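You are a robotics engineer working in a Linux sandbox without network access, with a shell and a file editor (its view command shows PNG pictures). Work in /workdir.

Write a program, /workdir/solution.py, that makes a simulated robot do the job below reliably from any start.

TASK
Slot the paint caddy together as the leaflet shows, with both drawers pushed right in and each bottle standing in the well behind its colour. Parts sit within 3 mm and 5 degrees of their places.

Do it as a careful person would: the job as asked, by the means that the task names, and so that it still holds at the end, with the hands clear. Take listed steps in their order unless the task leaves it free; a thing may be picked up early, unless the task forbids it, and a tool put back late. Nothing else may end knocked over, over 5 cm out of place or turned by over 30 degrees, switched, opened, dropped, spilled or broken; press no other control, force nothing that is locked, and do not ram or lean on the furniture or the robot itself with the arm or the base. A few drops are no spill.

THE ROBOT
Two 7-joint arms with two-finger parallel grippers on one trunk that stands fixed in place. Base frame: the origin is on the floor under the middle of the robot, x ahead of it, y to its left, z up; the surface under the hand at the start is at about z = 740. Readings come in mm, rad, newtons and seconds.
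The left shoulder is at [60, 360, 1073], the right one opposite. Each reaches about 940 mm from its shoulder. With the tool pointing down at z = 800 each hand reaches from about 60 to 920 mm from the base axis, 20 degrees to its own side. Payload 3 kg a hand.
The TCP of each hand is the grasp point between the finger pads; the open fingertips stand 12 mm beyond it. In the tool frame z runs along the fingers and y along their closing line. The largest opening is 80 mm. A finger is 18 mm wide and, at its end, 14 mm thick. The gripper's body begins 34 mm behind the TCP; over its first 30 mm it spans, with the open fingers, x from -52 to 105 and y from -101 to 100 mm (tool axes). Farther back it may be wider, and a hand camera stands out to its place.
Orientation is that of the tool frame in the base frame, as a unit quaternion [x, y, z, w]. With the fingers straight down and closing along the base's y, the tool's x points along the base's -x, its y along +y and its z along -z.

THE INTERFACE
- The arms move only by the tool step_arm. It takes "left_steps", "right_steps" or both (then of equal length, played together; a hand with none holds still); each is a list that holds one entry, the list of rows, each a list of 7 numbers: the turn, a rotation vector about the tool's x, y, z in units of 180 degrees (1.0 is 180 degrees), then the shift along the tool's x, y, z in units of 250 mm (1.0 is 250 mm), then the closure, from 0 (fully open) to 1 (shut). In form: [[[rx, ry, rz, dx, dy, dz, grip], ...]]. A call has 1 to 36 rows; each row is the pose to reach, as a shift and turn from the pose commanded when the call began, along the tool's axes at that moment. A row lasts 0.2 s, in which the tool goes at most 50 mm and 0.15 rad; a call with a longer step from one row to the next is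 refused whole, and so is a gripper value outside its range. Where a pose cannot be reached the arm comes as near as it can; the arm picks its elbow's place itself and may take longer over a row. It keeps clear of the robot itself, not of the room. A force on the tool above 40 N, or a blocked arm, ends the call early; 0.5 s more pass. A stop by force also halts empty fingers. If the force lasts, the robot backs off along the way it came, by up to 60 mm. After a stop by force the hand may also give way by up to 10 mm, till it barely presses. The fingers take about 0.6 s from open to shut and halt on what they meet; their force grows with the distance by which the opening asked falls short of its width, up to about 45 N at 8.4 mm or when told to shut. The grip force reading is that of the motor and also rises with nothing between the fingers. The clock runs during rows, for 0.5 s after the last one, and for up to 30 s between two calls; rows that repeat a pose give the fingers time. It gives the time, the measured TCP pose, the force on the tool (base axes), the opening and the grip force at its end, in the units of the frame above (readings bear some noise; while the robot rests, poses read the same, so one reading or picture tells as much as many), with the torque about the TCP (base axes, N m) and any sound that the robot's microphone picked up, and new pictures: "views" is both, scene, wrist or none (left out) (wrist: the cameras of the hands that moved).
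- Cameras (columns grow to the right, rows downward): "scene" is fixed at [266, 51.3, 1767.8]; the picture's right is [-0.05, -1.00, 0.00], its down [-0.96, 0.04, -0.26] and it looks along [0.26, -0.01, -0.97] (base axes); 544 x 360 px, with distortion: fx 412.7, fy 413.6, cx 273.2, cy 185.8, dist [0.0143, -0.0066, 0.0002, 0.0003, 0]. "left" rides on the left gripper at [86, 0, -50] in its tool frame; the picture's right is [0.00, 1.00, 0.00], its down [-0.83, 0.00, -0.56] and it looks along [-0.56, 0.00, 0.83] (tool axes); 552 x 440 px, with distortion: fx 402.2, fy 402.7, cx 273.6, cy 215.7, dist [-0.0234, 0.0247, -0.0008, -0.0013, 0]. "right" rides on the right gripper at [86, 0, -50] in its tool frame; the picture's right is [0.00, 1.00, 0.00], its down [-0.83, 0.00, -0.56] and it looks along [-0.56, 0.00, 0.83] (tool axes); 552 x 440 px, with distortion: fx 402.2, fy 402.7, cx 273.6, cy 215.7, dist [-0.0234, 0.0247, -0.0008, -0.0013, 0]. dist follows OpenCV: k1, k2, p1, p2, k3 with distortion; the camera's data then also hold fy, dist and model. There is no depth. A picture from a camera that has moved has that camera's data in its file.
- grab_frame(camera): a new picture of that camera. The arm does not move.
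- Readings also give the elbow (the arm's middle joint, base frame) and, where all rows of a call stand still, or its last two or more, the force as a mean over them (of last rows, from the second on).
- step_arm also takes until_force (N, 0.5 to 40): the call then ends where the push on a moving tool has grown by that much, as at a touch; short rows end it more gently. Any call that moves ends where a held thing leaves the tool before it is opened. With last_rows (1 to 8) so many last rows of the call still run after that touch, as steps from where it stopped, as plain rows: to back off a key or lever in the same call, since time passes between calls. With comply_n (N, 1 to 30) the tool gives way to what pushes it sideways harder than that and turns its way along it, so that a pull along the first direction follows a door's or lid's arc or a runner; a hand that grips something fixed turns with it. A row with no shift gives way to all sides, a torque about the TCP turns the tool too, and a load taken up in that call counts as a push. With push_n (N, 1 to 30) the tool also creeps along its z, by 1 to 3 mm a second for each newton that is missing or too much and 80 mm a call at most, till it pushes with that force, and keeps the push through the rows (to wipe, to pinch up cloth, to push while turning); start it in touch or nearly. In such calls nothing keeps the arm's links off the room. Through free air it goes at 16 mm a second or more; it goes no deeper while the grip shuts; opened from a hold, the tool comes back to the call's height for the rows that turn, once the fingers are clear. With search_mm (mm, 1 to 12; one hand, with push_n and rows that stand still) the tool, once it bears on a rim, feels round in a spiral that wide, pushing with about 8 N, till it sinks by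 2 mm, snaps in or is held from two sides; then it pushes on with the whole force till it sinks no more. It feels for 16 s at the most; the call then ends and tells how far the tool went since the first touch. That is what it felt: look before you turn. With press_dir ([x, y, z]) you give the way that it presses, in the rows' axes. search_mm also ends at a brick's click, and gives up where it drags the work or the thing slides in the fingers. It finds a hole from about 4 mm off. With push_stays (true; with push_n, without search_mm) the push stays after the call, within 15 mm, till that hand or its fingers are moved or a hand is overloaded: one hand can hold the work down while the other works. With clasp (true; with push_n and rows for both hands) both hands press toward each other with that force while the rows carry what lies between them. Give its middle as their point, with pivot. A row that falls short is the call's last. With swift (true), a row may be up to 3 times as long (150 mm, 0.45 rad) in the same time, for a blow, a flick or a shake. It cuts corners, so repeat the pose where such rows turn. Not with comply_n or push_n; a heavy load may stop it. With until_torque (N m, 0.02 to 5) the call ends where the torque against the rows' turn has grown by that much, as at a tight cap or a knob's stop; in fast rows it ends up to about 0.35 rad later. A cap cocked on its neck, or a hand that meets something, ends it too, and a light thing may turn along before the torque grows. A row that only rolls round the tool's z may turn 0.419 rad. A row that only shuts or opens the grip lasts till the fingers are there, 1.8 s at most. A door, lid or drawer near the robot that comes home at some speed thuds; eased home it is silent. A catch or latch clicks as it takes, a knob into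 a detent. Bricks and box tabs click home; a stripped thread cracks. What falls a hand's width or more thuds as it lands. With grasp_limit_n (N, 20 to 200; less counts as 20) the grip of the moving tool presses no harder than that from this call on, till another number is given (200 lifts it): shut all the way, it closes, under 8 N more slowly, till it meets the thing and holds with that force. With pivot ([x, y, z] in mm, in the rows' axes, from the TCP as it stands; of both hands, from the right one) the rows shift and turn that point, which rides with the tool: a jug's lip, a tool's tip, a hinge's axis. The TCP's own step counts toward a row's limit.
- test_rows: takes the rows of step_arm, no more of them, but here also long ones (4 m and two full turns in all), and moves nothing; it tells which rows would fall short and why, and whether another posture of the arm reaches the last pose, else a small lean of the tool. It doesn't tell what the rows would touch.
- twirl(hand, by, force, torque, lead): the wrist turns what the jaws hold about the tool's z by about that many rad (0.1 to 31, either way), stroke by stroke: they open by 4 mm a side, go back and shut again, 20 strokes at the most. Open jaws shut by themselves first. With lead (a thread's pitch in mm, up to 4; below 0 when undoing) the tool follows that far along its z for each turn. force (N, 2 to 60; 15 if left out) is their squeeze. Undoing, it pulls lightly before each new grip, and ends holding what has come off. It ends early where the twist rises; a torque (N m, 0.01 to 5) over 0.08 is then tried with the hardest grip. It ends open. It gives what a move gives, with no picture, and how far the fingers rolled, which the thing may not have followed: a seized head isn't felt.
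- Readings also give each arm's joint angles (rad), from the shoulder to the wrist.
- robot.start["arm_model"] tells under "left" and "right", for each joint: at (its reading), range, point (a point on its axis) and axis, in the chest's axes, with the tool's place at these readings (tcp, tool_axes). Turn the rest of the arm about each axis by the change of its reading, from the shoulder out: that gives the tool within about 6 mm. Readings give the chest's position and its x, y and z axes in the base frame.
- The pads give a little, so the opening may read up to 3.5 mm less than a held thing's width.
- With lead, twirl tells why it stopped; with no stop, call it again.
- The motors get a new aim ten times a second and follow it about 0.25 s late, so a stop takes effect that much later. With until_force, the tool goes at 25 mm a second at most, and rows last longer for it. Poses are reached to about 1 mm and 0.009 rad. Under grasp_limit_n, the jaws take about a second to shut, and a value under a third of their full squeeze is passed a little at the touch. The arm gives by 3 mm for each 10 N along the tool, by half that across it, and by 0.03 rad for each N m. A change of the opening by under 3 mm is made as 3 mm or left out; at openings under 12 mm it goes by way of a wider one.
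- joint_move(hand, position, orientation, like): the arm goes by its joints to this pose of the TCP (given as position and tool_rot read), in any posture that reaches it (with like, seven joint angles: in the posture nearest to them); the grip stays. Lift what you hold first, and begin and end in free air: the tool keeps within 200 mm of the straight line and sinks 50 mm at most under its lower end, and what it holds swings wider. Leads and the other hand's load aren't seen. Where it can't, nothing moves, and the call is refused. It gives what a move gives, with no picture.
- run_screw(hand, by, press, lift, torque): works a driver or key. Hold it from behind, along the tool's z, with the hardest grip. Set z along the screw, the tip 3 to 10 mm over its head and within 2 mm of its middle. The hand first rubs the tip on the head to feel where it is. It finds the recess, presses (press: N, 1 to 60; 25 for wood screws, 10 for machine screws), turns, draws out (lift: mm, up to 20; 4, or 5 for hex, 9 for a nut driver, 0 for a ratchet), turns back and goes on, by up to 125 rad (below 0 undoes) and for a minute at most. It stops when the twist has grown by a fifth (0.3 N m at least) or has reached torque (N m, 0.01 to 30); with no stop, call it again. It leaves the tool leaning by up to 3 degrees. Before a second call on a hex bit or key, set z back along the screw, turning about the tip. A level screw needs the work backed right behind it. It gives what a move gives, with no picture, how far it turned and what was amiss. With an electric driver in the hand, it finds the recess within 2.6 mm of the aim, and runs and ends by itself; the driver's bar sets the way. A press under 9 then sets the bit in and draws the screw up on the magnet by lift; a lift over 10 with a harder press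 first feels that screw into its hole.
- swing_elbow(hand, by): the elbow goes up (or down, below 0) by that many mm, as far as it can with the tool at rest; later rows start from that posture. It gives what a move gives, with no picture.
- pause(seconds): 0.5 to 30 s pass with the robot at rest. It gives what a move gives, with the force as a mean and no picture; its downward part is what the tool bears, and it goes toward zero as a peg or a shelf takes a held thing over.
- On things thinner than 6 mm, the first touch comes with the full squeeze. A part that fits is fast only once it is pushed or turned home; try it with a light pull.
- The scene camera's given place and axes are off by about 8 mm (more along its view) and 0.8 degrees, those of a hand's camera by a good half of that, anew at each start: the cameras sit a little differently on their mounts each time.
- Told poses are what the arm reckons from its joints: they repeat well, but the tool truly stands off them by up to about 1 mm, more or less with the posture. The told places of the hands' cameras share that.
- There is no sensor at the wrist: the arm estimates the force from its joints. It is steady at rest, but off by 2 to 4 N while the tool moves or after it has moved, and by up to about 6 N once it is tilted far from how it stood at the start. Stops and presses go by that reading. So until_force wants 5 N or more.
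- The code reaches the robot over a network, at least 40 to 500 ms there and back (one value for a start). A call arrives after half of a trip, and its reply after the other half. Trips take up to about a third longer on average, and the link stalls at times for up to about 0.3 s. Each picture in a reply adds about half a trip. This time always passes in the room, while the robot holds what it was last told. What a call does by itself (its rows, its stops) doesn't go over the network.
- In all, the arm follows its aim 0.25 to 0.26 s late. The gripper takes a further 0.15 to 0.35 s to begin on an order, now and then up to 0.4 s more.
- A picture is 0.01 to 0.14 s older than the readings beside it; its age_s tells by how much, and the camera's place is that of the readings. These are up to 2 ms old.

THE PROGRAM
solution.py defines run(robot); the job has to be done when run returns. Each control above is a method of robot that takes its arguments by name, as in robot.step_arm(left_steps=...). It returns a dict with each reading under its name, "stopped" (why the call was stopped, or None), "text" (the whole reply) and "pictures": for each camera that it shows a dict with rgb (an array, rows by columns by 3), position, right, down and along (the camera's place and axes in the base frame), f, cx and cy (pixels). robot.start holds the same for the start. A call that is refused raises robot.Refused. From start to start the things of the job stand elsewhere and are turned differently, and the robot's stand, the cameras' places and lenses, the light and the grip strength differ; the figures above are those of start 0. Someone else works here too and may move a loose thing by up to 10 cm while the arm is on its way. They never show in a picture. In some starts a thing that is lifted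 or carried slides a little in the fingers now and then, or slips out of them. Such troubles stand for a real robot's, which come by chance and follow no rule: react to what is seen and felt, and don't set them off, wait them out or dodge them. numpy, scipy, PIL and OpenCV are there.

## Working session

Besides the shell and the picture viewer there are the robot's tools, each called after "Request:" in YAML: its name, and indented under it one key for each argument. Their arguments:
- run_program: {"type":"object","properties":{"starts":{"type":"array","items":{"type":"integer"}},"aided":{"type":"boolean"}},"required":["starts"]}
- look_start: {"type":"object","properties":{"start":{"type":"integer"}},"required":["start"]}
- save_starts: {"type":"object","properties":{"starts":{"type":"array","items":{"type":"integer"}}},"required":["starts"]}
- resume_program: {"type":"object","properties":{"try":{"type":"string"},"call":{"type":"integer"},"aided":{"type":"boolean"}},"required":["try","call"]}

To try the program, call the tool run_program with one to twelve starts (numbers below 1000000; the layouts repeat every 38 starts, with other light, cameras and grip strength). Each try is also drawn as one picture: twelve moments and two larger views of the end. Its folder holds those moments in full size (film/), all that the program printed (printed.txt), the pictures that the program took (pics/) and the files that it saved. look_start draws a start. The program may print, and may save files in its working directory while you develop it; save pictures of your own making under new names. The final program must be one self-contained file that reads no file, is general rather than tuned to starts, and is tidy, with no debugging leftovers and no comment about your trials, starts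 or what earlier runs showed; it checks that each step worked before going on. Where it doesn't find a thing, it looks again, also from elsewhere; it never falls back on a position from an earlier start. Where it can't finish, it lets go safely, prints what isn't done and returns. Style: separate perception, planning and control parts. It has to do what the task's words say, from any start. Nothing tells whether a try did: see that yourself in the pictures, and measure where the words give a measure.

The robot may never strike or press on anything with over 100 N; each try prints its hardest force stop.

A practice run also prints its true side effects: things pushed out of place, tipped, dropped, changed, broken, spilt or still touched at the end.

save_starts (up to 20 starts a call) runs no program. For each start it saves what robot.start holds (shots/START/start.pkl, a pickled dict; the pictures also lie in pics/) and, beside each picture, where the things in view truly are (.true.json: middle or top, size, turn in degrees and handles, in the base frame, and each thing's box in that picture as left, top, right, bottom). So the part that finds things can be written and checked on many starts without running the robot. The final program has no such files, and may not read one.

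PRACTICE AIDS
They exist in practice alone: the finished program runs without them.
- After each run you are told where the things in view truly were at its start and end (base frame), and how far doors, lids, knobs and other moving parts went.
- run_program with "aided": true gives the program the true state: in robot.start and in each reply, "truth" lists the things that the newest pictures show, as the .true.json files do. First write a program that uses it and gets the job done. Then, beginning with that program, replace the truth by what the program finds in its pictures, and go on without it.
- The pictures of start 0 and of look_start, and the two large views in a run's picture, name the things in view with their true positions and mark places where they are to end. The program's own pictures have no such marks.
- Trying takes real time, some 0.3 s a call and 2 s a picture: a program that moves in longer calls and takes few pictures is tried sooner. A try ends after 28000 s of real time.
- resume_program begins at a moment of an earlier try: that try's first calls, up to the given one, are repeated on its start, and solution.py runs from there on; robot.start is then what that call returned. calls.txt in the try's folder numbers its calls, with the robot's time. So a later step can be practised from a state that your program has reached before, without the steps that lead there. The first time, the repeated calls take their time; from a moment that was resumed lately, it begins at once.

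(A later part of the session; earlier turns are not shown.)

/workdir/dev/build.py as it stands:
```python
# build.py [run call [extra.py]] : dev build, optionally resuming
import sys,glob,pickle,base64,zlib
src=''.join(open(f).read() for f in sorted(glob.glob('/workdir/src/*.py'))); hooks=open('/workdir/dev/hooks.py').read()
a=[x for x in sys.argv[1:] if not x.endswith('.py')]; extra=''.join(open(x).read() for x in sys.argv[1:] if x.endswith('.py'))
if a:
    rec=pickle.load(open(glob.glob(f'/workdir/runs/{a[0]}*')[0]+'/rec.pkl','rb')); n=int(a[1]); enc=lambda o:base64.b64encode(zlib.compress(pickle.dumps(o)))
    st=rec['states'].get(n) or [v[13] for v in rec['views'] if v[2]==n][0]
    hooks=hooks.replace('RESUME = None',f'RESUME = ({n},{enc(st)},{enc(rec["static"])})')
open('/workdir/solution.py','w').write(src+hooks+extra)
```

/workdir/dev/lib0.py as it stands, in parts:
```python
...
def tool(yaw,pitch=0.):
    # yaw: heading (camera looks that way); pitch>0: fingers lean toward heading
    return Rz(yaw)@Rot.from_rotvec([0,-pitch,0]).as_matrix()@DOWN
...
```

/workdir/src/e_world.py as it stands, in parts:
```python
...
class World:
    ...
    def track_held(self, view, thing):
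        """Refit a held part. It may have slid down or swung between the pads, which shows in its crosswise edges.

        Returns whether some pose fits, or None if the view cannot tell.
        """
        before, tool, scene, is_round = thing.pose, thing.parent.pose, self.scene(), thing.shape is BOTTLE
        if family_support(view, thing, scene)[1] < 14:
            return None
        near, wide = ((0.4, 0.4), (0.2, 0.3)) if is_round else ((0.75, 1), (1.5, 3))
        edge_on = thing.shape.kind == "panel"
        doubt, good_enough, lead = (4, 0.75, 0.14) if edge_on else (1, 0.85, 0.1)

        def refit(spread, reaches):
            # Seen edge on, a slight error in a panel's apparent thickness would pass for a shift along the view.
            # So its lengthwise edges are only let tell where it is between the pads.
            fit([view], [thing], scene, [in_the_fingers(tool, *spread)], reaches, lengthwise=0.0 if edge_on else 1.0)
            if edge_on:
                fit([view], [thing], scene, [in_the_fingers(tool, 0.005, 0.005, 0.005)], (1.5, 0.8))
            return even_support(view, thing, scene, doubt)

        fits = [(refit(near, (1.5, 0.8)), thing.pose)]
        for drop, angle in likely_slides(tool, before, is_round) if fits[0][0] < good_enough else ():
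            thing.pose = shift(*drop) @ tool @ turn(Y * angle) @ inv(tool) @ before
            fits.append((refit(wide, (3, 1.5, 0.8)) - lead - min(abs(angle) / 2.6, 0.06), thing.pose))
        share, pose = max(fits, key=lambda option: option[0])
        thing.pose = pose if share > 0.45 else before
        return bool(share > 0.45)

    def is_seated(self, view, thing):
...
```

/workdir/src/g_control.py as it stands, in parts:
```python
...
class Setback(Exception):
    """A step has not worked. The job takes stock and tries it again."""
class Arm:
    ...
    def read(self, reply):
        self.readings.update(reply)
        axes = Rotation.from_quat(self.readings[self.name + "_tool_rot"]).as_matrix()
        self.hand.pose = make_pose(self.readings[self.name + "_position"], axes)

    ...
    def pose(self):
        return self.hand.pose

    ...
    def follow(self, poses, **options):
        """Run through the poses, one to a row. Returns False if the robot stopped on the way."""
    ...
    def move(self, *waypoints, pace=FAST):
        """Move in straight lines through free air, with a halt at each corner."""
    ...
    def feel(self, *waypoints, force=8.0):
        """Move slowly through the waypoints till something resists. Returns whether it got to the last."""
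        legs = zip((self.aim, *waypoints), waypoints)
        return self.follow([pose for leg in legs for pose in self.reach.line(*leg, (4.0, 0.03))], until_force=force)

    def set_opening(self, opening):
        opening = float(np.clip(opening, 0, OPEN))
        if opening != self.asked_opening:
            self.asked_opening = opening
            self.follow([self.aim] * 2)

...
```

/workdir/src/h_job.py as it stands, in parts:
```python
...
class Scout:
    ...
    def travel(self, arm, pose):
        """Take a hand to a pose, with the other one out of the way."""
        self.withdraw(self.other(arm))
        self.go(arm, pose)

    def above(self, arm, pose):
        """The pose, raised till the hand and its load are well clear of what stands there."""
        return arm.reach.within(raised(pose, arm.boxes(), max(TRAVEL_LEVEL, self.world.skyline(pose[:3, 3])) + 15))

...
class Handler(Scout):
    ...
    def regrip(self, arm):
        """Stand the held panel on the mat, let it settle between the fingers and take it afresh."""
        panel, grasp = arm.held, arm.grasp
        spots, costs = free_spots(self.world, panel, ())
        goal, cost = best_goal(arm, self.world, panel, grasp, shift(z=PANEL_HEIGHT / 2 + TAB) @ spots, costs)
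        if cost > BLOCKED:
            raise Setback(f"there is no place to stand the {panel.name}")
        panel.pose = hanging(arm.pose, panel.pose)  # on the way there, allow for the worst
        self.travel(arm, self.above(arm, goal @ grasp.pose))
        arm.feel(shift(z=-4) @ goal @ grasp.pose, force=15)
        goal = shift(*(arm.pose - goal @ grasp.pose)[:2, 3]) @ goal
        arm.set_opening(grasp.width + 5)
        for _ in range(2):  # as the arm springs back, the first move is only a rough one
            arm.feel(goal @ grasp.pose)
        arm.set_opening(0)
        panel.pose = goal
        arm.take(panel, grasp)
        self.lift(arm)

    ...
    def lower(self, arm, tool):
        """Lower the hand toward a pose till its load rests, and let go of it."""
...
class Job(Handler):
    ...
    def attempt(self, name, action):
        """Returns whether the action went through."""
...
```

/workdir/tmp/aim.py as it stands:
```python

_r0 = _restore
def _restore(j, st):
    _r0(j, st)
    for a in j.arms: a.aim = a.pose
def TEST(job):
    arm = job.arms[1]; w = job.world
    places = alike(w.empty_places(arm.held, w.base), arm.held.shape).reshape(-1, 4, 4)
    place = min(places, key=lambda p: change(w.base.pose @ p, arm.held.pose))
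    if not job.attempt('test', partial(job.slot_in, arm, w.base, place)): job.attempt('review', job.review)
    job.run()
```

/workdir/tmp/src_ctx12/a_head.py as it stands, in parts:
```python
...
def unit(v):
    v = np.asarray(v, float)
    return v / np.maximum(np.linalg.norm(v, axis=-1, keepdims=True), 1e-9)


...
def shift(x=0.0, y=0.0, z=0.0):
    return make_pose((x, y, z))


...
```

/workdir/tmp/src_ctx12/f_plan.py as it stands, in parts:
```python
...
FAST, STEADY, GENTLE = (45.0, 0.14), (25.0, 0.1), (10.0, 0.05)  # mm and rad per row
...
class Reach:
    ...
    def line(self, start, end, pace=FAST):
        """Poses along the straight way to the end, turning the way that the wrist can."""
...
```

```bash
cd /workdir && grep -v "^ *[0-9]* *[0-9.]* END" runs/050_start500023/log.txt | sed 's/ J \[.*//' | cut -c1-215 | grep -v "travel>go>move\|settle>move\|set_opening" | head -120
```

```text
 119  240.9 l LOOK TEST>attempt>slot_in>hover panel holder:0.7/0.3 base:0.7/0.5 drawer:0.5/0.2 red bottle:0.5/0.0 green bottle:0.2/0.0 HELD back panel d=[0. 0. 0.] r=[0. 0. 0.] sup=[ 0.61 70.  ]  cpu1.3
 121  252.2 l slot_in>hover>regrip>feel 36 [704.3, -11.8, 870.4] F [-1, 1, 0] w 5.2 stopped in row 23 (left hand): the force
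 123  256.5 l slot_in>hover>regrip>feel 22 [703.9, -12.1, 843.8] F [-2, 1, 1] w 11.2 stopped in row 10 (left hand): the force
 124  258.0 l slot_in>hover>regrip>feel 15 [704.0, -11.1, 843.8] F [-1, 2, 1] w 11.2 stopped in row 3 (left hand): the force 
 126  261.7 l hover>regrip>lift>move 6 [703.5, -11.4, 948.2] F [-1, 2, -2] w 5.6 
 128  265.1 l LOOK TEST>attempt>slot_in>hover panel holder:0.4/0.0 base:0.6/0.1 drawer:0.9/0.4 drawer:0.7/0.3 red bottle:0.6/0.0 green bottle:0.5/0.0 HELD back panel d=[-0.  0.  0.] r=[ 0.  0. -0.] sup=[ 0.41 32.  ]
 129  272.0 l TEST>attempt>slot_in>feel 21 [467.5, 146.1, 864.4] F [-2, 1, -2] w 5.6 
 130  273.2 l attempt>slot_in>line_up>move 2 [463.7, 141.6, 864.3] F [-1, 2, -1] w 5.6 
 131  273.2 l LOOK TEST>attempt>slot_in>line_up panel holder:0.2/0.1 base:0.4/0.1 red bottle:0.3/0.0 HELD back panel d=[-0.  0.  0.] r=[0. 0. 0.] sup=[ 0.16 32.  ]  cpu1.4
 132  276.6 l TEST>attempt>slot_in>feel 4 [463.9, 141.5, 859.7] F [-2, 1, 1] w 5.6 stopped in row 3 (left hand): the force 
 133  277.9 l TEST>attempt>slot_in>move 2 [463.8, 141.6, 865.6] F [-1, 2, 0] w 5.6 
 135  290.0 l slot_in>hover>regrip>feel 36 [702.7, -12.1, 843.8] F [0, 1, 2] w 5.6 stopped in row 34 (left hand): the force
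 137  293.1 l slot_in>hover>regrip>feel 15 [702.9, -12.9, 843.8] F [-2, 1, 1] w 10.4 stopped in row 3 (left hand): the force 
 138  294.6 l slot_in>hover>regrip>feel 15 [702.8, -13.0, 843.8] F [0, 1, 1] w 10.4 stopped in row 3 (left hand): the force 
 140  298.3 l hover>regrip>lift>move 6 [702.5, -12.5, 949.0] F [-2, 0, -2] w 5.6 
 142  301.7 l LOOK TEST>attempt>slot_in>hover panel holder:0.4/0.0 base:0.4/0.1 drawer:0.6/0.1 drawer:0.6/0.0 red bottle:0.4/0.0 green bottle:0.6/0.0 HELD back panel d=[0. 0. 0.] r=[ 0. -0. -0.] sup=[ 0.47 32.  ]  c
 143  308.9 l TEST>attempt>slot_in>feel 22 [469.1, 147.1, 866.2] F [-2, -1, -2] w 5.6 
 144  310.2 l attempt>slot_in>line_up>move 2 [464.4, 143.2, 866.1] F [-1, 2, -1] w 5.6 
 146  311.4 l LOOK TEST>attempt>slot_in>line_up panel holder:0.2/0.0 base:0.2/0.1 red bottle:0.3/0.0 HELD back panel d=[ 0. -0.  0.] r=[ 0. -0. -0.] sup=[ 0.09 32.  ]  cpu1.6
 147  315.0 l TEST>attempt>slot_in>feel 4 [464.6, 141.6, 859.9] F [-1, 1, -1] w 5.6 stopped in row 3 (left hand): the force 
 148  316.3 l TEST>attempt>slot_in>move 2 [464.1, 141.9, 865.9] F [-1, 1, -2] w 5.6 
 150  328.6 l slot_in>hover>regrip>feel 36 [703.0, -11.6, 844.0] F [-3, 1, 0] w 5.6 stopped in row 35 (left hand): the force
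 152  331.7 l slot_in>hover>regrip>feel 16 [702.3, -12.1, 843.7] F [-2, 0, -1] w 10.4 stopped in row 3 (left hand): the force 
 153  333.1 l slot_in>hover>regrip>feel 15 [702.7, -12.1, 843.7] F [0, 2, 0] w 10.4 stopped in row 3 (left hand): the force 
 155  336.9 l hover>regrip>lift>move 6 [702.8, -11.4, 949.9] F [0, 0, -2] w 5.6 
 157  340.3 l LOOK TEST>attempt>slot_in>hover panel holder:0.2/0.0 base:0.2/0.1 drawer:0.1/0.1 drawer:0.3/0.0 red bottle:0.3/0.0 green bottle:0.1/0.0 HELD back panel d=[ 0.  0. -0.] r=[-0. -0.  0.] sup=[ 0.38 32.  ]
 158  347.9 l TEST>attempt>slot_in>feel 22 [466.5, 146.4, 866.7] F [-1, 0, -1] w 5.6 
 159  349.1 l attempt>slot_in>line_up>move 2 [462.3, 142.7, 866.7] F [-1, 1, -3] w 5.6 
 164  354.1 l LOOK TEST>attempt>slot_in>line_up panel holder:3.1/0.6 base:0.2/0.1 red bottle:0.3/0.0 HELD back panel d=[-0.  0.  0.] r=[0. 0. 0.] sup=[ 0.16 32.  ]  cpu1.7
 165  357.8 l TEST>attempt>slot_in>feel 4 [462.6, 142.4, 860.0] F [-2, 0, 1] w 5.6 stopped in row 4 (left hand): the force 
 166  359.0 l TEST>attempt>slot_in>move 2 [462.5, 142.7, 865.8] F [-1, 1, -1] w 5.6 
 168  371.4 l slot_in>hover>regrip>feel 36 [703.0, -12.1, 844.2] F [-2, 1, 0] w 5.6 stopped in row 35 (left hand): the force
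 170  374.4 l slot_in>hover>regrip>feel 16 [702.4, -12.5, 843.6] F [-1, 1, -1] w 10.4 stopped in row 3 (left hand): the force 
 171  375.8 l slot_in>hover>regrip>feel 15 [702.4, -11.8, 843.6] F [0, 2, 1] w 10.4 stopped in row 3 (left hand): the force 
 173  379.5 l hover>regrip>lift>move 6 [702.6, -11.3, 948.5] F [-3, 1, 0] w 5.6 
 175  383.0 l LOOK TEST>attempt>slot_in>hover panel holder:3.3/0.7 base:0.4/0.1 drawer:0.4/0.1 drawer:0.2/0.0 red bottle:0.7/0.0 green bottle:0.3/0.0 HELD back panel d=[0. 0. 0.] r=[-0. -0. -0.] sup=[ 0.44 32.  ]  c
 176  390.4 l TEST>attempt>slot_in>feel 22 [469.0, 145.7, 865.3] F [-2, 0, 0] w 5.6 
 177  391.7 l attempt>slot_in>line_up>move 2 [464.1, 141.1, 865.0] F [-2, 2, -1] w 5.6 
 179  392.9 l LOOK TEST>attempt>slot_in>line_up panel holder:3.2/0.6 base:0.3/0.1 red bottle:0.3/0.0 HELD back panel d=[ 0. -0.  0.] r=[-0. -0. -0.] sup=[ 0.06 32.  ]  cpu1.7
 180  396.6 l TEST>attempt>slot_in>feel 4 [465.3, 140.6, 860.0] F [-1, 0, 0] w 5.6 stopped in row 3 (left hand): the force 
 181  397.8 l TEST>attempt>slot_in>move 2 [464.9, 140.7, 865.5] F [-1, 0, -2] w 5.6 
 183  410.1 l slot_in>hover>regrip>feel 36 [703.0, -12.5, 844.0] F [-1, -1, 0] w 5.6 stopped in row 35 (left hand): the force
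 185  413.2 l slot_in>hover>regrip>feel 15 [702.8, -12.9, 843.6] F [-1, 0, -1] w 10.4 stopped in row 3 (left hand): the force 
 186  414.7 l slot_in>hover>regrip>feel 15 [702.5, -11.9, 843.9] F [-1, 0, 0] w 10.4 stopped in row 3 (left hand): the force 
 188  418.4 l hover>regrip>lift>move 6 [701.8, -12.4, 948.2] F [-2, 2, 0] w 5.6 
 190  421.8 l LOOK TEST>attempt>slot_in>hover panel holder:2.8/0.6 base:0.4/0.1 drawer:0.2/0.0 drawer:0.1/0.1 red bottle:0.1/0.0 green bottle:0.0/0.0 HELD back panel d=[-0. -0.  0.] r=[-0.  0.  0.] sup=[ 0.38 32.  ]
 191  428.9 l TEST>attempt>slot_in>feel 21 [467.6, 146.2, 864.2] F [-2, 0, 0] w 5.6 
 192  430.2 l attempt>slot_in>line_up>move 2 [463.6, 141.8, 864.2] F [-1, 1, 1] w 5.6 
 193  430.2 l LOOK TEST>attempt>slot_in>line_up panel holder:0.6/0.1 base:0.1/0.1 red bottle:0.2/0.0 HELD back panel d=[-0.  0.  0.] r=[ 0. -0.  0.] sup=[ 0.22 32.  ]  cpu1.7
 194  434.0 l TEST>attempt>slot_in>feel 4 [464.0, 141.7, 859.9] F [-1, 2, 2] w 5.6 stopped in row 4 (left hand): the force 
 195  435.2 l TEST>attempt>slot_in>move 2 [463.6, 141.9, 865.4] F [-2, 2, 0] w 5.6 
 195  435.2 SETBACK TEST>attempt>slot_in the back panel does not go in
 195  435.2 ===== recover
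 196  437.1 l review>recover>lift>move 5 [463.1, 141.5, 948.7] F [-2, 2, 1] w 5.6 
 198  449.0 l slot_in>hover>regrip>feel 36 [702.9, -13.1, 843.8] F [0, 0, 0] w 5.6 stopped in row 36 (left hand): the force
 200  452.0 l slot_in>hover>regrip>feel 15 [702.5, -12.2, 843.9] F [-1, 0, -1] w 10.4 stopped in row 3 (left hand): the force 
 201  453.4 l slot_in>hover>regrip>feel 15 [702.7, -12.7, 843.8] F [-1, 0, 0] w 10.4 stopped in row 3 (left hand): the force 
 203  457.1 l hover>regrip>lift>move 6 [702.3, -12.6, 948.3] F [-2, 1, -1] w 5.6 
 205  460.6 l LOOK put_away>put_down>slot_in>hover panel holder:0.7/0.1 base:0.8/0.1 red bottle:0.2/0.0 HELD back panel d=[-0. -0. -0.] r=[0. 0. 0.] sup=[ 0.19 32.  ]  cpu1.6
 206  468.0 l put_away>put_down>slot_in>feel 22 [685.8, 241.9, 865.1] F [-1, 2, 0] w 5.6 
 207  469.2 l put_down>slot_in>line_up>move 2 [679.5, 243.1, 864.8] F [-2, 2, 0] w 5.6 
 210  471.7 l LOOK put_away>put_down>slot_in>line_up panel holder:0.3/0.0 base:0.4/0.1 red bottle:0.1/0.0 HELD back panel d=[0. 0. 0.] r=[0. 0. 0.] sup=[ 0.56 32.  ]  cpu1.7
 211  475.4 l put_away>put_down>slot_in>feel 4 [680.5, 243.0, 860.1] F [-1, 1, 1] w 5.6 stopped in row 3 (left hand): the force 
 212  476.6 l put_away>put_down>slot_in>move 2 [680.3, 242.7, 865.7] F [0, 2, -1] w 5.6 
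 214  489.1 l slot_in>hover>regrip>feel 36 [702.3, -12.9, 844.1] F [-2, 2, 1] w 5.6 stopped in row 35 (left hand): the force
 216  492.2 l slot_in>hover>regrip>feel 16 [702.7, -13.4, 843.8] F [-2, 1, 0] w 10.4 stopped in row 3 (left hand): the force 
 217  493.7 l slot_in>hover>regrip>feel 15 [702.4, -13.1, 843.8] F [-2, 2, 1] w 10.4 stopped in row 3 (left hand): the force 
 219  497.7 l hover>regrip>lift>move 6 [702.8, -12.2, 949.4] F [0, 1, 0] w 5.6 
 221  501.1 l LOOK put_away>put_down>slot_in>hover panel holder:0.8/0.1 base:0.8/0.1 red bottle:1.0/0.0 blue bottle:0.3/0.0 HELD back panel d=[0. 0. 0.] r=[-0.  0. -0.] sup=[ 0.19 32.  ]  cpu1.5
 222  508.4 l put_away>put_down>slot_in>feel 22 [686.0, 240.7, 865.0] F [-2, 0, 0] w 5.6 
 223  509.6 l put_down>slot_in>line_up>move 2 [679.8, 240.8, 864.7] F [-2, 0, -1] w 5.6 
 224  509.6 l LOOK put_away>put_down>slot_in>line_up panel holder:0.8/0.0 base:0.8/0.1 red bottle:0.9/0.0 HELD back panel d=[ 0. -0.  0.] r=[0. 0. 0.] sup=[ 0.5 32. ]  cpu1.6
 225  513.3 l put_away>put_down>slot_in>feel 4 [680.5, 240.5, 859.8] F [0, 0, 0] w 5.6 stopped in row 4 (left hand): the force 
 226  514.6 l put_away>put_down>slot_in>move 2 [679.4, 240.4, 865.2] F [0, 1, 0] w 5.6 
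 228  526.9 l slot_in>hover>regrip>feel 36 [703.0, -12.2, 844.0] F [-2, 0, 0] w 5.6 stopped in row 35 (left hand): the force
 230  529.8 l slot_in>hover>regrip>feel 15 [702.5, -11.4, 843.9] F [-1, 2, 1] w 10.4 stopped in row 3 (left hand): the force 
 231  531.3 l slot_in>hover>regrip>feel 15 [702.8, -11.3, 843.8] F [-1, 2, 0] w 10.4 stopped in row 3 (left hand): the force 
 233  535.0 l hover>regrip>lift>move 6 [702.5, -12.2, 948.6] F [0, 0, -1] w 5.6 
 235  538.5 l LOOK put_away>put_down>slot_in>hover panel holder:0.4/0.1 base:0.5/0.0 red bottle:0.2/0.0 blue bottle:0.3/0.0 HELD back panel d=[-0. -0.  0.] r=[-0. -0.  0.] sup=[ 0.09 32.  ]  cpu1.4
 236  545.6 l put_away>put_down>slot_in>feel 22 [685.7, 242.7, 864.4] F [-1, 2, 1] w 5.6 
 237  546.9 l put_down>slot_in>line_up>move 2 [680.3, 244.2, 864.2] F [-2, 1, -1] w 5.6 
 238  546.9 l LOOK put_away>put_down>slot_in>line_up panel holder:0.3/0.1 base:0.3/0.0 red bottle:0.3/0.0 HELD back panel d=[0. 0. 0.] r=[ 0.  0. -0.] sup=[ 0.53 32.  ]  cpu1.4
 239  550.6 l put_away>put_down>slot_in>feel 4 [680.7, 243.9, 859.9] F [-3, 1, 0] w 5.6 stopped in row 4 (left hand): the force 
 240  551.9 l put_away>put_down>slot_in>move 2 [679.9, 243.8, 865.2] F [-1, 1, 0] w 5.6 
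 242  564.3 l slot_in>hover>regrip>feel 36 [702.2, -12.8, 843.8] F [-2, -1, 0] w 5.6 stopped in row 36 (left hand): the force
 244  567.4 l slot_in>hover>regrip>feel 15 [702.7, -12.5, 843.7] F [-3, 2, 0] w 10.4 stopped in row 3 (left hand): the force 
 245  568.8 l slot_in>hover>regrip>feel 15 [702.6, -12.8, 843.8] F [-3, 1, -1] w 10.4 stopped in row 3 (left hand): the force 
 247  572.5 l hover>regrip>lift>move 6 [702.1, -12.2, 949.0] F [-2, 0, -1] w 5.6 
 249  576.1 l LOOK put_away>put_down>slot_in>hover panel holder:0.2/0.1 base:0.3/0.0 red bottle:0.3/0.0 HELD back panel d=[-0.  0.  0.] r=[ 0.  0. -0.] sup=[ 0.19 32.  ]  cpu1.4
 250  583.4 l put_away>put_down>slot_in>feel 22 [686.4, 239.6, 864.8] F [-1, 2, 0] w 5.6 
 251  584.6 l put_down>slot_in>line_up>move 2 [679.9, 239.9, 864.8] F [-2, 0, -1] w 5.6 
 252  584.6 l LOOK put_away>put_down>slot_in>line_up panel holder:0.7/0.1 base:0.4/0.1 red bottle:0.4/0.0 HELD back panel d=[0. 0. 0.] r=[ 0. -0. -0.] sup=[ 0.5 32. ]  cpu1.4
 253  588.0 l put_away>put_down>slot_in>feel 4 [680.1, 239.6, 859.8] F [-2, 1, 0] w 5.6 stopped in row 3 (left hand): the force 
 254  589.3 l put_away>put_down>slot_in>move 2 [680.0, 239.6, 865.5] F [-1, 0, -1] w 5.6 
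 255  591.0 TEXT stopped in row 5 (left hand): the held thing left the tool; the commanded pose is now the measured one [-0.147, 0.401, 0.368, 1.869, -0.176, 0.902, -1.367]
 255  591.0 ===== fit_part
 255  591.0 ===== push
 255  591.0 PICK back panel 0.0 l w6 lean 19>0 tcp [-26.   0.  14.]
 258  594.5 l LOOK fetch>pick>grip>expect panel holder:1.0/0.1 base:0.1/0.1 HELD back panel d=[-0.  0.  0.] r=[-0. -0. -0.] sup=[ 0.14 42.  ]  cpu1.4
 258  594.5 SETBACK fit_part>fetch>pick>grip the back panel has been moved
 258  594.5 ===== recover
 258  594.5 Traceback (most recent call last):
  File "solution.py", line 2791, in run
    if 'TEST' in globals(): TEST(job)
                            ~~~~^^^^^
  File "solution.py", line 2808, in TEST
    job.run()
    ~~~~~~~^^
  File "solution.py", line 2665, in run
    in_order = self.attempt(step.name, self.review)
  File "solution.py", line 2643, in attempt
    action()
    ~~~~~~^^
  File "solution.py", line 2603, in review
    self.recover()
    ~~~~~~~~~~~~^^
  File "solution.py", line 2773, in _f
    _STATES[_N[0]] = _state(s); log('=====', name); return f0(s, *a, **k)
                                                           ~~^^^^^^^^^^^^
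  File "solution.py", line 2463, in recover
```

```bash
cd /workdir && python - <<'E'
def sub(path, old, new):
    s=open(path).read(); assert s.count(old)==1,(path,old,s.count(old)); open(path,'w').write(s.replace(old,new))
sub('src/g_control.py','''    def set_opening(self''','''    def trail(self, way):
        """From where the load touches the table, go out by a way, and come back with the load bearing lightly on it."""
        start = self.aim
        self.move(shift(z=10) @ start, shift(*way + 10 * Z) @ start, pace=GENTLE)
        self.feel(shift(*way - 10 * Z) @ start)
        back = self.reach.line(self.aim, shift(*-way) @ self.aim, (2.5, 0.03))
        self.follow(back, push_n=8, press_dir=(-self.aim[2, :3]).tolist())

    def set_opening(self''')
sub('src/h_job.py','''        self.travel(arm, self.above(arm, goal @ grasp.pose))
        arm.feel(shift(z=-4) @ goal @ grasp.pose, force=15)
        goal = shift(*(arm.pose - goal @ grasp.pose)[:2, 3]) @ goal
''','''        tool = goal @ grasp.pose
        self.travel(arm, self.above(arm, tool))
        arm.feel(shift(z=-4) @ tool, force=15)
        if arm.pose[2, 3] > tool[2, 3] + 25:  # it hangs too steeply to be pressed level, and may have slid far
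            arm.trail(80 * unit((goal - tool)[:3, 3] * (1, 1, 0)))
            self.lower(arm, tool)
            raise Setback(f"the {panel.name} has swung round in the fingers")
        goal = shift(*(arm.pose - tool)[:2, 3]) @ goal
''')
s=open('tmp/aim.py').read().replace("    if not job.attempt('test', partial(job.slot_in, arm, w.base, place)): job.attempt('review', job.review)\n","    if not job.attempt('test', partial(job.slot_in, arm, w.base, place)):\n        for _ in range(5):\n            if job.attempt('review', job.review): break\n")
open('tmp/aim.py','w').write(s)
E
python dev/build.py 049 117 tmp/aim.py
```

```text
(no output)
```

Request:
resume_program:
  try: "048_start500023"
  call: 119
  aided: true

```text
start 500023: the program ran to its end; ended at 974 s after 341 calls; force stops 0; side effects: none; picture: runs/051_start500023/film.png
truly, at the start (base frame, mm): slotted caddy base middle [700.0, -13.0, 748.0], turned -120.0 degrees; short upright panel middle [552.0, 228.0, 778.0], turned -96.0 degrees; short upright panel middle [594.0, 224.0, 778.0], turned -96.0 degrees; short upright panel middle [636.0, 220.0, 778.0], turned -96.0 degrees; long back panel middle [678.0, 216.0, 778.0], turned -96.0 degrees; caddy top middle [739.0, -313.0, 751.0], turned 102.0 degrees; small caddy drawer middle [548.0, -186.0, 761.0], turned -168.0 degrees; small caddy drawer middle [565.0, -279.0, 761.0], turned -71.0 degrees; sealed red wash middle [748.0, 124.0, 779.0], turned 172.0 degrees; sealed green wash middle [577.0, -68.0, 779.0], turned -131.0 degrees; sealed blue wash middle [799.0, -138.0, 779.0], turned -73.0 degrees; panel holder middle [615.0, 222.0, 748.0], turned -96.0 degrees; clamp bar middle [680.0, 425.0, 745.0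], turned -87.0 degrees; pink mould half middle [580.0, 460.0, 749.0], turned -97.0 degrees; sealed casting stone tub middle [950.0, 305.0, 813.0], turned -98.0 degrees
truly, at the end (base frame, mm): slotted caddy base middle [463.0, 103.0, 748.0], turned -44.0 degrees; short upright panel middle [461.0, 100.0, 778.0], turned 46.0 degrees; short upright panel middle [508.0, 55.0, 778.0], turned -134.0 degrees; short upright panel middle [413.0, 146.0, 778.0], turned 46.0 degrees; long back panel middle [486.0, 127.0, 778.0], turned -44.0 degrees; caddy top middle [464.0, 103.0, 811.0], turned -44.0 degrees; small caddy drawer middle [438.0, 123.0, 777.0], turned -44.0 degrees; small caddy drawer middle [485.0, 78.0, 777.0], turned -44.0 degrees; sealed red wash middle [434.0, 126.0, 848.0], turned 127.0 degrees; sealed green wash middle [461.0, 100.0, 848.0], turned -170.0 degrees; sealed blue wash middle [489.0, 74.0, 848.0], turned -86.0 degrees; pink mould half middle [580.0, 460.0, 749.0], turned -97.0 degrees; model barrel middle [475.0, -665.0, 752.0], turned -90.0 degrees; figurine middle [565.0, -655.0, 753.0], turned -75.0 degrees; clamp bar middle [680.0, 425.0, 745.0], turned -87.0 degrees; brown box left front ear middle [464.0, -765.0, 741.0], turned to -0.0 degrees (shut 90.0, open 0.0)
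truly, parts that move: brown box left front ear turns from 90 (shut) to 0 (open) degrees: -0 at the start, -0 to -0 on the way, -0 at the end
test: the left hand did not get where it was sent
second drawer: the drawer has slipped out of the fingers
second drawer: the drawer has slipped out of the fingers
second drawer: the fingers did not get hold of the drawer
The caddy is put together.
```

```bash
cd /workdir && grep -v "^ *[0-9]* *[0-9.]* END" runs/051_start500023/log.txt | sed 's/ J \[.*//' | cut -c1-175 | grep -v "travel>go>move\|settle>move\|set_opening\|lift>move\|LOOK" | head -36
```

```text
 120  244.1 l TEST>attempt>slot_in>feel 21 [470.1, 144.9, 886.9] F [-2, 1, 0] w 5.2 stopped in row 3 (left hand): the force 
 121  245.4 l TEST>attempt>slot_in>move 2 [470.1, 145.1, 892.6] F [-2, 1, -2] w 5.2 
 123  254.9 l slot_in>hover>regrip>feel 36 [703.7, -12.7, 870.3] F [-1, 1, 0] w 5.2 stopped in row 23 (left hand): the force
 124  258.2 l hover>regrip>trail>move 13 [758.6, -44.4, 880.7] F [-1, 3, 0] w 5.2 
 124  258.2 TEXT left hand out of reach, approached as far as the arm can: row 11 (row 11: the arm is stretched; short by 7.0 mm and 0.0 rad) [0.454, 1.281, 0.243, 0.506, -0.2
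 125  259.2 l hover>regrip>trail>move 3 [758.5, -44.0, 880.6] F [-1, 2, 0] w 5.2 
 125  259.2 TEXT left hand out of reach, approached as far as the arm can: row 1 (row 1: the arm is stretched; short by 8.0 mm and 0.0 rad) [0.454, 1.281, 0.241, 0.506, -0.236
 125  259.2 SETBACK hover>regrip>trail>move the left hand did not get where it was sent
 125  259.2 ===== recover
 127  263.1 l set_down>travel>go>unwind 6 [727.9, -25.3, 1078.9] F [-3, 0, -2] w 5.2 
 128  267.3 l set_down>travel>go>unwind joint_move [399.7, 480.6, 1079.7] F [-2, 1, -1] w 5.2 
 131  279.3 l put_away>set_down>lower>feel 19 [700.9, -25.4, 872.0] F [-2, 3, 1] w 5.0 
 132  280.8 l put_away>set_down>lower>feel 6 [701.2, -25.3, 871.8] F [-2, 2, 0] w 5.0 stopped in row 3 (left hand): the force 
 139  291.8 l view_point>travel>go>raise_elbow swing_elbow [668.4, -6.0, 981.6] F [0, 2, 0] w 79.6 
 139  291.8 TEXT left hand out of reach, approached as far as the arm can: row 1 [0.25, 0.871, 0.517, 1.03, -0.358, 1.585, 0.159]
 142  297.1 l view_point>travel>go>raise_elbow swing_elbow [672.3, -48.8, 981.4] F [-1, 1, 1] w 79.6 
 142  297.1 TEXT left hand out of reach, approached as far as the arm can: row 1 [0.414, 0.768, 0.18, 1.162, 0.124, 1.314, 1.194]
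 144  302.4 SPACE back panel fallen [696.19 -27.05 807.93] tilt 90.0
 144  302.4 ===== park
 144  302.4 PICK back panel 1.1 l w6 lean 60>30 tcp [-26.   0.  17.]
 148  315.1 l park>pick>grip>move 4 [680.8, -35.7, 864.9] F [-2, -1, -2] w 24.0 
 149  317.7 l park>pick>grip>feel 9 [681.3, -35.2, 834.3] F [-2, 0, -2] w 24.0 
 152  321.3 l take_stock>park>pick>move 3 [681.2, -35.4, 845.9] F [-3, 0, -1] w 5.6 
 156  338.7 l park>put_down>slot_in>feel 35 [687.2, 240.8, 808.8] F [-2, 1, -1] w 5.6 
 157  339.9 l put_down>slot_in>line_up>move 2 [680.6, 240.8, 808.5] F [-1, 2, -1] w 5.6 
 159  343.1 l park>put_down>slot_in>feel 4 [681.2, 241.1, 794.9] F [0, 0, 1] w 5.6 
 162  346.4 CONFIRM back panel True [-0.02 -0.01  0.11] [-0.05 -0.05  0.01] [ 1. 40.]
 164  350.7 l travel>withdraw>go>raise_elbow swing_elbow [680.4, 240.5, 860.8] F [0, 1, -1] w 17.6 
 164  350.7 TEXT left hand out of reach, approached as far as the arm can: row 1 [-0.295, 0.602, 0.417, 1.885, 0.431, 0.768, -1.929]
 165  354.9 l travel>withdraw>go>move 17 [399.7, 480.1, 1080.7] F [-1, 1, 0] w 17.6 
 170  363.8 r view_point>travel>go>raise_elbow swing_elbow [794.4, -237.7, 964.2] F [0, 0, -2] w 80.0 
 170  363.8 TEXT right hand out of reach, approached as far as the arm can: row 1 [-0.037, 0.749, 0.293, 1.264, -0.215, 1.155, -1.246]
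 172  368.4 CONFIRM back panel None [0. 0. 0.] [ 0. -0.  0.] [0. 0.]
 172  368.4 CONFIRM back panel True [-0.04  0.14 -0.  ] [0.01 0.   0.08] [ 1. 22.]
 172  368.4 CONFIRM back panel None [0. 0. 0.] [ 0. -0.  0.] [0. 0.]
 172  368.4 ===== push
```

```bash
cd /workdir && grep "LOOK" runs/051_start500023/log.txt | head -2 | cut -c1-260; grep "SETBACK\|SPACE\|PICK" runs/051_start500023/log.txt | cut -c1-170; python - <<'E'
def sub(path, old, new):
    s=open(path).read(); assert s.count(old)==1,(path,old,s.count(old)); open(path,'w').write(s.replace(old,new))
s=open('src/g_control.py').read(); a=s.index('    def trail(self'); b=s.index('    def set_opening(self'); open('src/g_control.py','w').write(s[:a]+s[b:])
sub('src/h_job.py','''            arm.trail(80 * unit((goal - tool)[:3, 3] * (1, 1, 0)))
            self.lower(arm, tool)
''','''            self.lower(arm, arm.aim)
''')
sub('src/e_world.py','''        return bool(share > 0.45)
''','''        return bool(share > 0.5)
''')
sub('src/e_world.py','''Returns whether some pose fits, or''','''Returns whether some pose fits well, or''')
E
grep -n -A26 "def regrip" src/h_job.py
```

```text
 119  240.8 l LOOK TEST>attempt>slot_in>hover panel holder:0.7/0.3 base:0.7/0.5 drawer:0.5/0.1 red bottle:0.5/0.0 green bottle:0.3/0.0 HELD back panel d=[ 0.07 -0.12  0.25] r=[ 0.19 -0.03  0.18] sup=[ 0.71 70.  ]  cpu1.3
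 130  273.4 l LOOK review>recover>put_away>set_down panel holder:1.4/0.0 red bottle:1.1/0.0 blue bottle:0.6/0.0 HELD back panel d=[-3.32  0.11 14.49] r=[ 0.28 -4.36 -0.3 ] sup=[ 0.56 34.  ]  cpu0.6
 125  259.2 SETBACK hover>regrip>trail>move the left hand did not get where it was sent
 144  302.4 SPACE back panel fallen [696.19 -27.05 807.93] tilt 90.0
 144  302.4 PICK back panel 1.1 l w6 lean 60>30 tcp [-26.   0.  17.]
 174  372.6 PICK back panel 0.0 l w6 lean 0>0 tcp [-26.   0.  14.]
 194  411.1 PICK top 0.5 r w36 lean 0>0 tcp [19. -4. 22.]
 215  454.8 PICK drawer 0.0 r w58 lean 15>15 tcp [  0. -21.  36.]
 250  526.7 PICK drawer 0.1 r w58 lean 0>0 tcp [ 0.  0. 40.]
 268  561.3 PICK drawer 0.0 r w58 lean 15>15 tcp [  0. -21.  36.]
 279  585.5 SETBACK hover>travel>go>move the drawer has slipped out of the fingers
 288  603.1 PICK drawer 0.0 r w58 lean 15>15 tcp [  0. -21.  36.]
 299  627.6 SETBACK hover>travel>go>move the drawer has slipped out of the fingers
 307  645.5 SPACE drawer fallen [485.03 -45.95 772.84] tilt 90.0
 311  662.4 PICK drawer 3.4 l w58 lean 48>42 tcp [ 0.  0. 44.]
 340  741.8 PICK drawer 0.1 r w58 lean 15>15 tcp [  0. -21.  36.]
 347  755.7 SETBACK enter_drawer>fetch>pick>grip the fingers did not get hold of the drawer
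 357  777.1 PICK drawer 0.0 l w58 lean 15>15 tcp [  0. -21.  36.]
 393  849.5 PICK blue bottle 0.8 r w24 lean 15>15 tcp [ 0.  0. 51.]
 413  885.3 PICK green bottle 0.1 l w24 lean 0>0 tcp [ 0.  0. 49.]
 434  925.0 PICK red bottle 0.4 l w24 lean 0>0 tcp [ 0.  0. 49.]
228:    def regrip(self, arm):
229-        """Stand the held panel on the mat, let it settle between the fingers and take it afresh."""
230-        panel, grasp = arm.held, arm.grasp
231-        spots, costs = free_spots(self.world, panel, ())
232-        goal, cost = best_goal(arm, self.world, panel, grasp, shift(z=PANEL_HEIGHT / 2 + TAB) @ spots, costs)
233-        if cost > BLOCKED:
234-            raise Setback(f"there is no place to stand the {panel.name}")
235-        panel.pose = hanging(arm.pose, panel.pose)  # on the way there, allow for the worst
236-        tool = goal @ grasp.pose
237-        self.travel(arm, self.above(arm, tool))
238-        arm.feel(shift(z=-4) @ tool, force=15)
239-        if arm.pose[2, 3] > tool[2, 3] + 25:  # it hangs too steeply to be pressed level, and may have slid far
240-            self.lower(arm, arm.aim)
241-            raise Setback(f"the {panel.name} has swung round in the fingers")
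242-        goal = shift(*(arm.pose - tool)[:2, 3]) @ goal
243-        arm.set_opening(grasp.width + 5)
244-        for _ in range(2):  # as the arm springs back, the first move is only a rough one
245-            arm.feel(goal @ grasp.pose)
246-        arm.set_opening(0)
247-        panel.pose = goal
248-        arm.take(panel, grasp)
249-        self.lift(arm)
250-
251-    def hover(self, arm, frame, place, vantage):
252-        """Carry the held part to above its place, and see the frame from there, wherever it has got to.
253-
254-        Returns the place, turned about if the part has come to sit in the fingers in a way that needs that.
```

```bash
cd /workdir && ls && wc -l src/*.py && ls runs | tail -20
```

```text
dev
pics
runs
shots
solution.py
src
start0
tmp
   105 src/a_head.py
   243 src/b_parts.py
   239 src/c_vision.py
   338 src/d_detect.py
   258 src/e_world.py
   595 src/f_plan.py
   172 src/g_control.py
   734 src/h_job.py
  2684 total
047_start500007
047_start500008
047_start500009
047_start500010
047_start500011
048_start500012
048_start500013
048_start500014
048_start500015
048_start500016
048_start500017
048_start500018
048_start500019
048_start500020
048_start500021
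048_start500022
048_start500023
049_start500023
050_start500023
051_start500023
```

```bash
cd /workdir && diff -ru tmp/src_ctx12 src
```

```text
diff -ru tmp/src_ctx12/e_world.py src/e_world.py
--- tmp/src_ctx12/e_world.py	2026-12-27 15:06:10.784383623 +0000
+++ src/e_world.py	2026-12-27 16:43:26.923905892 +0000
@@ -34,6 +34,12 @@
     return [(drop * down, rad(angle)) for drop, angle in (*slides, *swings)]
 
 
+def hanging(tool, pose):
+    """The pose of a panel that has swung between the pads till its middle is right under them."""
+    middle, down = carry(inv(tool), pose[:3, 3]), -tool[2, :3]
+    return tool @ turn(Y * (np.arctan2(down[0], down[2]) - np.arctan2(middle[0], middle[2]))) @ inv(tool) @ pose
+
+
 def drawer_front(view, caddy, x):
     """Where a drawer's white front meets the base, as a y in the caddy's frame, or None if no front shows."""
     ys = np.arange(-42, -30, 0.25)
@@ -148,10 +154,13 @@
         return False if count >= (30 if thing.shape is BOTTLE else 50) and share < 0.45 else None
 
     def track_held(self, view, thing):
-        """Refit a held part. It may have slid down or swung between the pads, which shows in its crosswise edges."""
+        """Refit a held part. It may have slid down or swung between the pads, which shows in its crosswise edges.
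+
+        Returns whether some pose fits well, or None if the view cannot tell.
+        """
         before, tool, scene, is_round = thing.pose, thing.parent.pose, self.scene(), thing.shape is BOTTLE
         if family_support(view, thing, scene)[1] < 14:
-            return
+            return None
         near, wide = ((0.4, 0.4), (0.2, 0.3)) if is_round else ((0.75, 1), (1.5, 3))
         edge_on = thing.shape.kind == "panel"
         doubt, good_enough, lead = (4, 0.75, 0.14) if edge_on else (1, 0.85, 0.1)
@@ -170,6 +179,7 @@
             fits.append((refit(wide, (3, 1.5, 0.8)) - lead - min(abs(angle) / 2.6, 0.06), thing.pose))
         share, pose = max(fits, key=lambda option: option[0])
         thing.pose = pose if share > 0.45 else before
+        return bool(share > 0.5)
 
     def is_seated(self, view, thing):
         """Whether a part is in the place that it is thought to be seated in, or None if the view cannot tell."""
diff -ru tmp/src_ctx12/g_control.py src/g_control.py
--- tmp/src_ctx12/g_control.py	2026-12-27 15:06:10.784329433 +0000
+++ src/g_control.py	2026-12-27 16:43:26.923141462 +0000
@@ -18,6 +18,7 @@
         self.read({})
         self.aim, self.asked_opening, self.grasp = self.pose, OPEN, None
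         self.fell_short = False
+        self.unsure = False  # whether the held part seems not to sit in the fingers as it is thought to
         self.rest = tool_pose((400, 480 * self.reach.side, 1080), 0.0)
 
     def read(self, reply):
@@ -160,7 +161,7 @@
         """Note that the fingers have closed on a part: the pads centre it and set it square between them."""
         error = inv(grasp.pose) @ inv(thing.pose) @ self.pose
         thing.seat(self.hand, inv(grasp.pose @ nudge(np.r_[error[:3, 3], twist(error)] * (1, 0, 1, 0, 1, 0))))
-        self.grasp = grasp
+        self.grasp, self.unsure = grasp, False
 
     def has_hold(self):
         return self.opening > self.grasp.width - 4
diff -ru tmp/src_ctx12/h_job.py src/h_job.py
--- tmp/src_ctx12/h_job.py	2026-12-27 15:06:10.784399663 +0000
+++ src/h_job.py	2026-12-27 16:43:26.923629722 +0000
@@ -52,7 +52,7 @@
         """Take a picture and bring the held part, and all around it, up to date. Returns it and the things seen."""
         view = arm.look()
         if arm.held:
-            self.world.track_held(view, arm.held)
+            arm.unsure = self.world.track_held(view, arm.held) is False
         return view, self.world.observe(view) if around else []
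 
     def expect(self, arm, thing):
@@ -232,9 +232,14 @@
         goal, cost = best_goal(arm, self.world, panel, grasp, shift(z=PANEL_HEIGHT / 2 + TAB) @ spots, costs)
         if cost > BLOCKED:
             raise Setback(f"there is no place to stand the {panel.name}")
-        self.travel(arm, self.above(arm, goal @ grasp.pose))
-        arm.feel(shift(z=-4) @ goal @ grasp.pose, force=15)
-        goal = shift(*(arm.pose - goal @ grasp.pose)[:2, 3]) @ goal
+        panel.pose = hanging(arm.pose, panel.pose)  # on the way there, allow for the worst
+        tool = goal @ grasp.pose
+        self.travel(arm, self.above(arm, tool))
+        arm.feel(shift(z=-4) @ tool, force=15)
+        if arm.pose[2, 3] > tool[2, 3] + 25:  # it hangs too steeply to be pressed level, and may have slid far
+            self.lower(arm, arm.aim)
+            raise Setback(f"the {panel.name} has swung round in the fingers")
+        goal = shift(*(arm.pose - tool)[:2, 3]) @ goal
         arm.set_opening(grasp.width + 5)
         for _ in range(2):  # as the arm springs back, the first move is only a rough one
             arm.feel(goal @ grasp.pose)
@@ -248,12 +253,13 @@
 
         Returns the place, turned about if the part has come to sit in the fingers in a way that needs that.
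         """
-        planned, sought, turning = None, False, np.arange(len(arm.held.shape.symmetry)) > 0
-        for _ in range(5):
+        planned, sought, regripped, turning = None, False, False, np.arange(len(arm.held.shape.symmetry)) > 0
+        for _ in range(6):
             # The camera sees a held panel edge on, too poorly to place one that has swung.
-            if arm.held.shape.kind == "panel" and gap(arm.hold.pose, arm.grasp.pose)[1] > rad(7):
+            swung = gap(arm.hold.pose, arm.grasp.pose)[1] > rad(7) or arm.unsure and not regripped
+            if swung and arm.held.shape.kind == "panel":
                 self.regrip(arm)
-                planned = None
+                planned, regripped = None, True
             # The last bit of the way down is felt, so the hand need not be clear there.
             goal, cost = best_goal(arm, self.world, arm.held, arm.hold, [frame.pose @ shift(z=2) @ place], turning)
             place, tool = shift(z=-2) @ inv(frame.pose) @ goal, arm.tool_for(goal)
@@ -301,9 +307,10 @@
         for error in (0, 0, 1.2, -1.2, 0):
             place = self.hover(arm, frame, place, vantage)
             ready = shift(*error * ahead + (depth + 5) * Z) @ place
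-            if thing.shape is BACK_PANEL:
-                arm.move(arm.tool_for(frame.pose @ vantage @ ready), pace=GENTLE)
-            if self.line_up(arm, frame, ready):
+            near = (vantage if thing.shape is BACK_PANEL else shift(z=4)) @ ready
+            if not arm.feel(arm.tool_for(frame.pose @ near), force=12):
+                arm.unsure = True
+            elif self.line_up(arm, frame, ready):
                 level = (frame.pose @ place)[2, 3]
                 arm.feel(shift(z=level - thing.pose[2, 3] - 0.5) @ arm.aim)
                 if thing.pose[2, 3] - level < depth / 2:
@@ -323,20 +330,24 @@
                 raise Setback(f"the {thing.name} is not in its place")
             view, _ = self.view_point(thing.pose[:3, 3], 230, lambda _: side)
 
-    def set_down(self, arm, goal):
-        """Lower the held part till it rests, and let go of it."""
+    def lower(self, arm, tool):
+        """Lower the hand toward a pose till its load rests, and let go of it."""
         thing = arm.held
-        self.travel(arm, self.above(arm, arm.tool_for(goal)))
-        self.look(arm)
-        if separation(goal[None], thing.shape.boxes, self.world.obstacles()).min() < 0:
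-            raise Setback(f"the place for the {thing.name} is no longer free")
-        arm.move(arm.tool_for(shift(z=15) @ goal), pace=GENTLE)
-        arm.feel(arm.tool_for(shift(z=-6) @ goal))
+        if arm.feel(shift(z=15) @ tool, force=12):
+            arm.feel(shift(z=-6) @ tool)
         arm.let_go()
         self.lift(arm)
         self.world.lose(thing)
         self.look(arm)
 
+    def set_down(self, arm, goal):
+        """Carry the held part to a spot on the table and leave it there."""
+        self.travel(arm, self.above(arm, arm.tool_for(goal)))
+        self.look(arm)
+        if separation(goal[None], arm.held.shape.boxes, self.world.obstacles()).min() < 0:
+            raise Setback(f"the place for the {arm.held.name} is no longer free")
+        self.lower(arm, arm.tool_for(goal))
+
     def put_down(self, arm, goal):
         """Leave the held part at one of its resting places."""
         thing, holder = arm.held, self.world.holder
@@ -564,8 +575,9 @@
         for side, height in ((easier, 1), (-easier, 1), (easier, 0.3), (-easier, 1.7)):
             first, *way = place @ drawer_way(side, height)
             self.hover(arm, base, place @ DRAWER_OUT, vantage=shift(0, 25, 110))
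-            arm.move(*(arm.tool_for(base.pose @ shift(0, -8, z) @ first) for z in (110, 0)), pace=STEADY)
-            if not self.line_up(arm, base, first):
+            high, low, level = (arm.tool_for(base.pose @ shift(0, -8, z) @ first) for z in (110, 40, 0))
+            arm.move(high, low, pace=STEADY)
+            if not (arm.feel(level, force=12) and self.line_up(arm, base, first)):
                 arm.move(base.pose @ shift(y=-8) @ inv(base.pose) @ arm.aim, pace=GENTLE)
                 continue
             before, hold = base.pose, inv(base.pose @ first) @ arm.aim
@@ -694,6 +706,9 @@
             if self.attempt("putting away", self.recover):
                 break
         for arm in self.arms:
+            if arm.held:
+                on_table = shift(z=TABLE - lowest(arm.aim, arm.boxes())) @ arm.aim
+                self.attempt("letting go", partial(self.lower, arm, on_table))
             for _ in range(2):
                 self.attempt("withdrawing", partial(self.withdraw, arm))
 
```

```bash
cd /workdir && rm -rf tmp/src_ctx13 && cp -r src tmp/src_ctx13 && cat tmp/aim.py; python dev/build.py 049 117 tmp/aim.py; wc -l solution.py
```

```text
_r0 = _restore
def _restore(j, st):
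    _r0(j, st)
    for a in j.arms: a.aim = a.pose
def TEST(job):
    arm = job.arms[1]; w = job.world
    places = alike(w.empty_places(arm.held, w.base), arm.held.shape).reshape(-1, 4, 4)
    place = min(places, key=lambda p: change(w.base.pose @ p, arm.held.pose))
    if not job.attempt('test', partial(job.slot_in, arm, w.base, place)):
        for _ in range(5):
            if job.attempt('review', job.review): break
    job.run()
2814 solution.py
```

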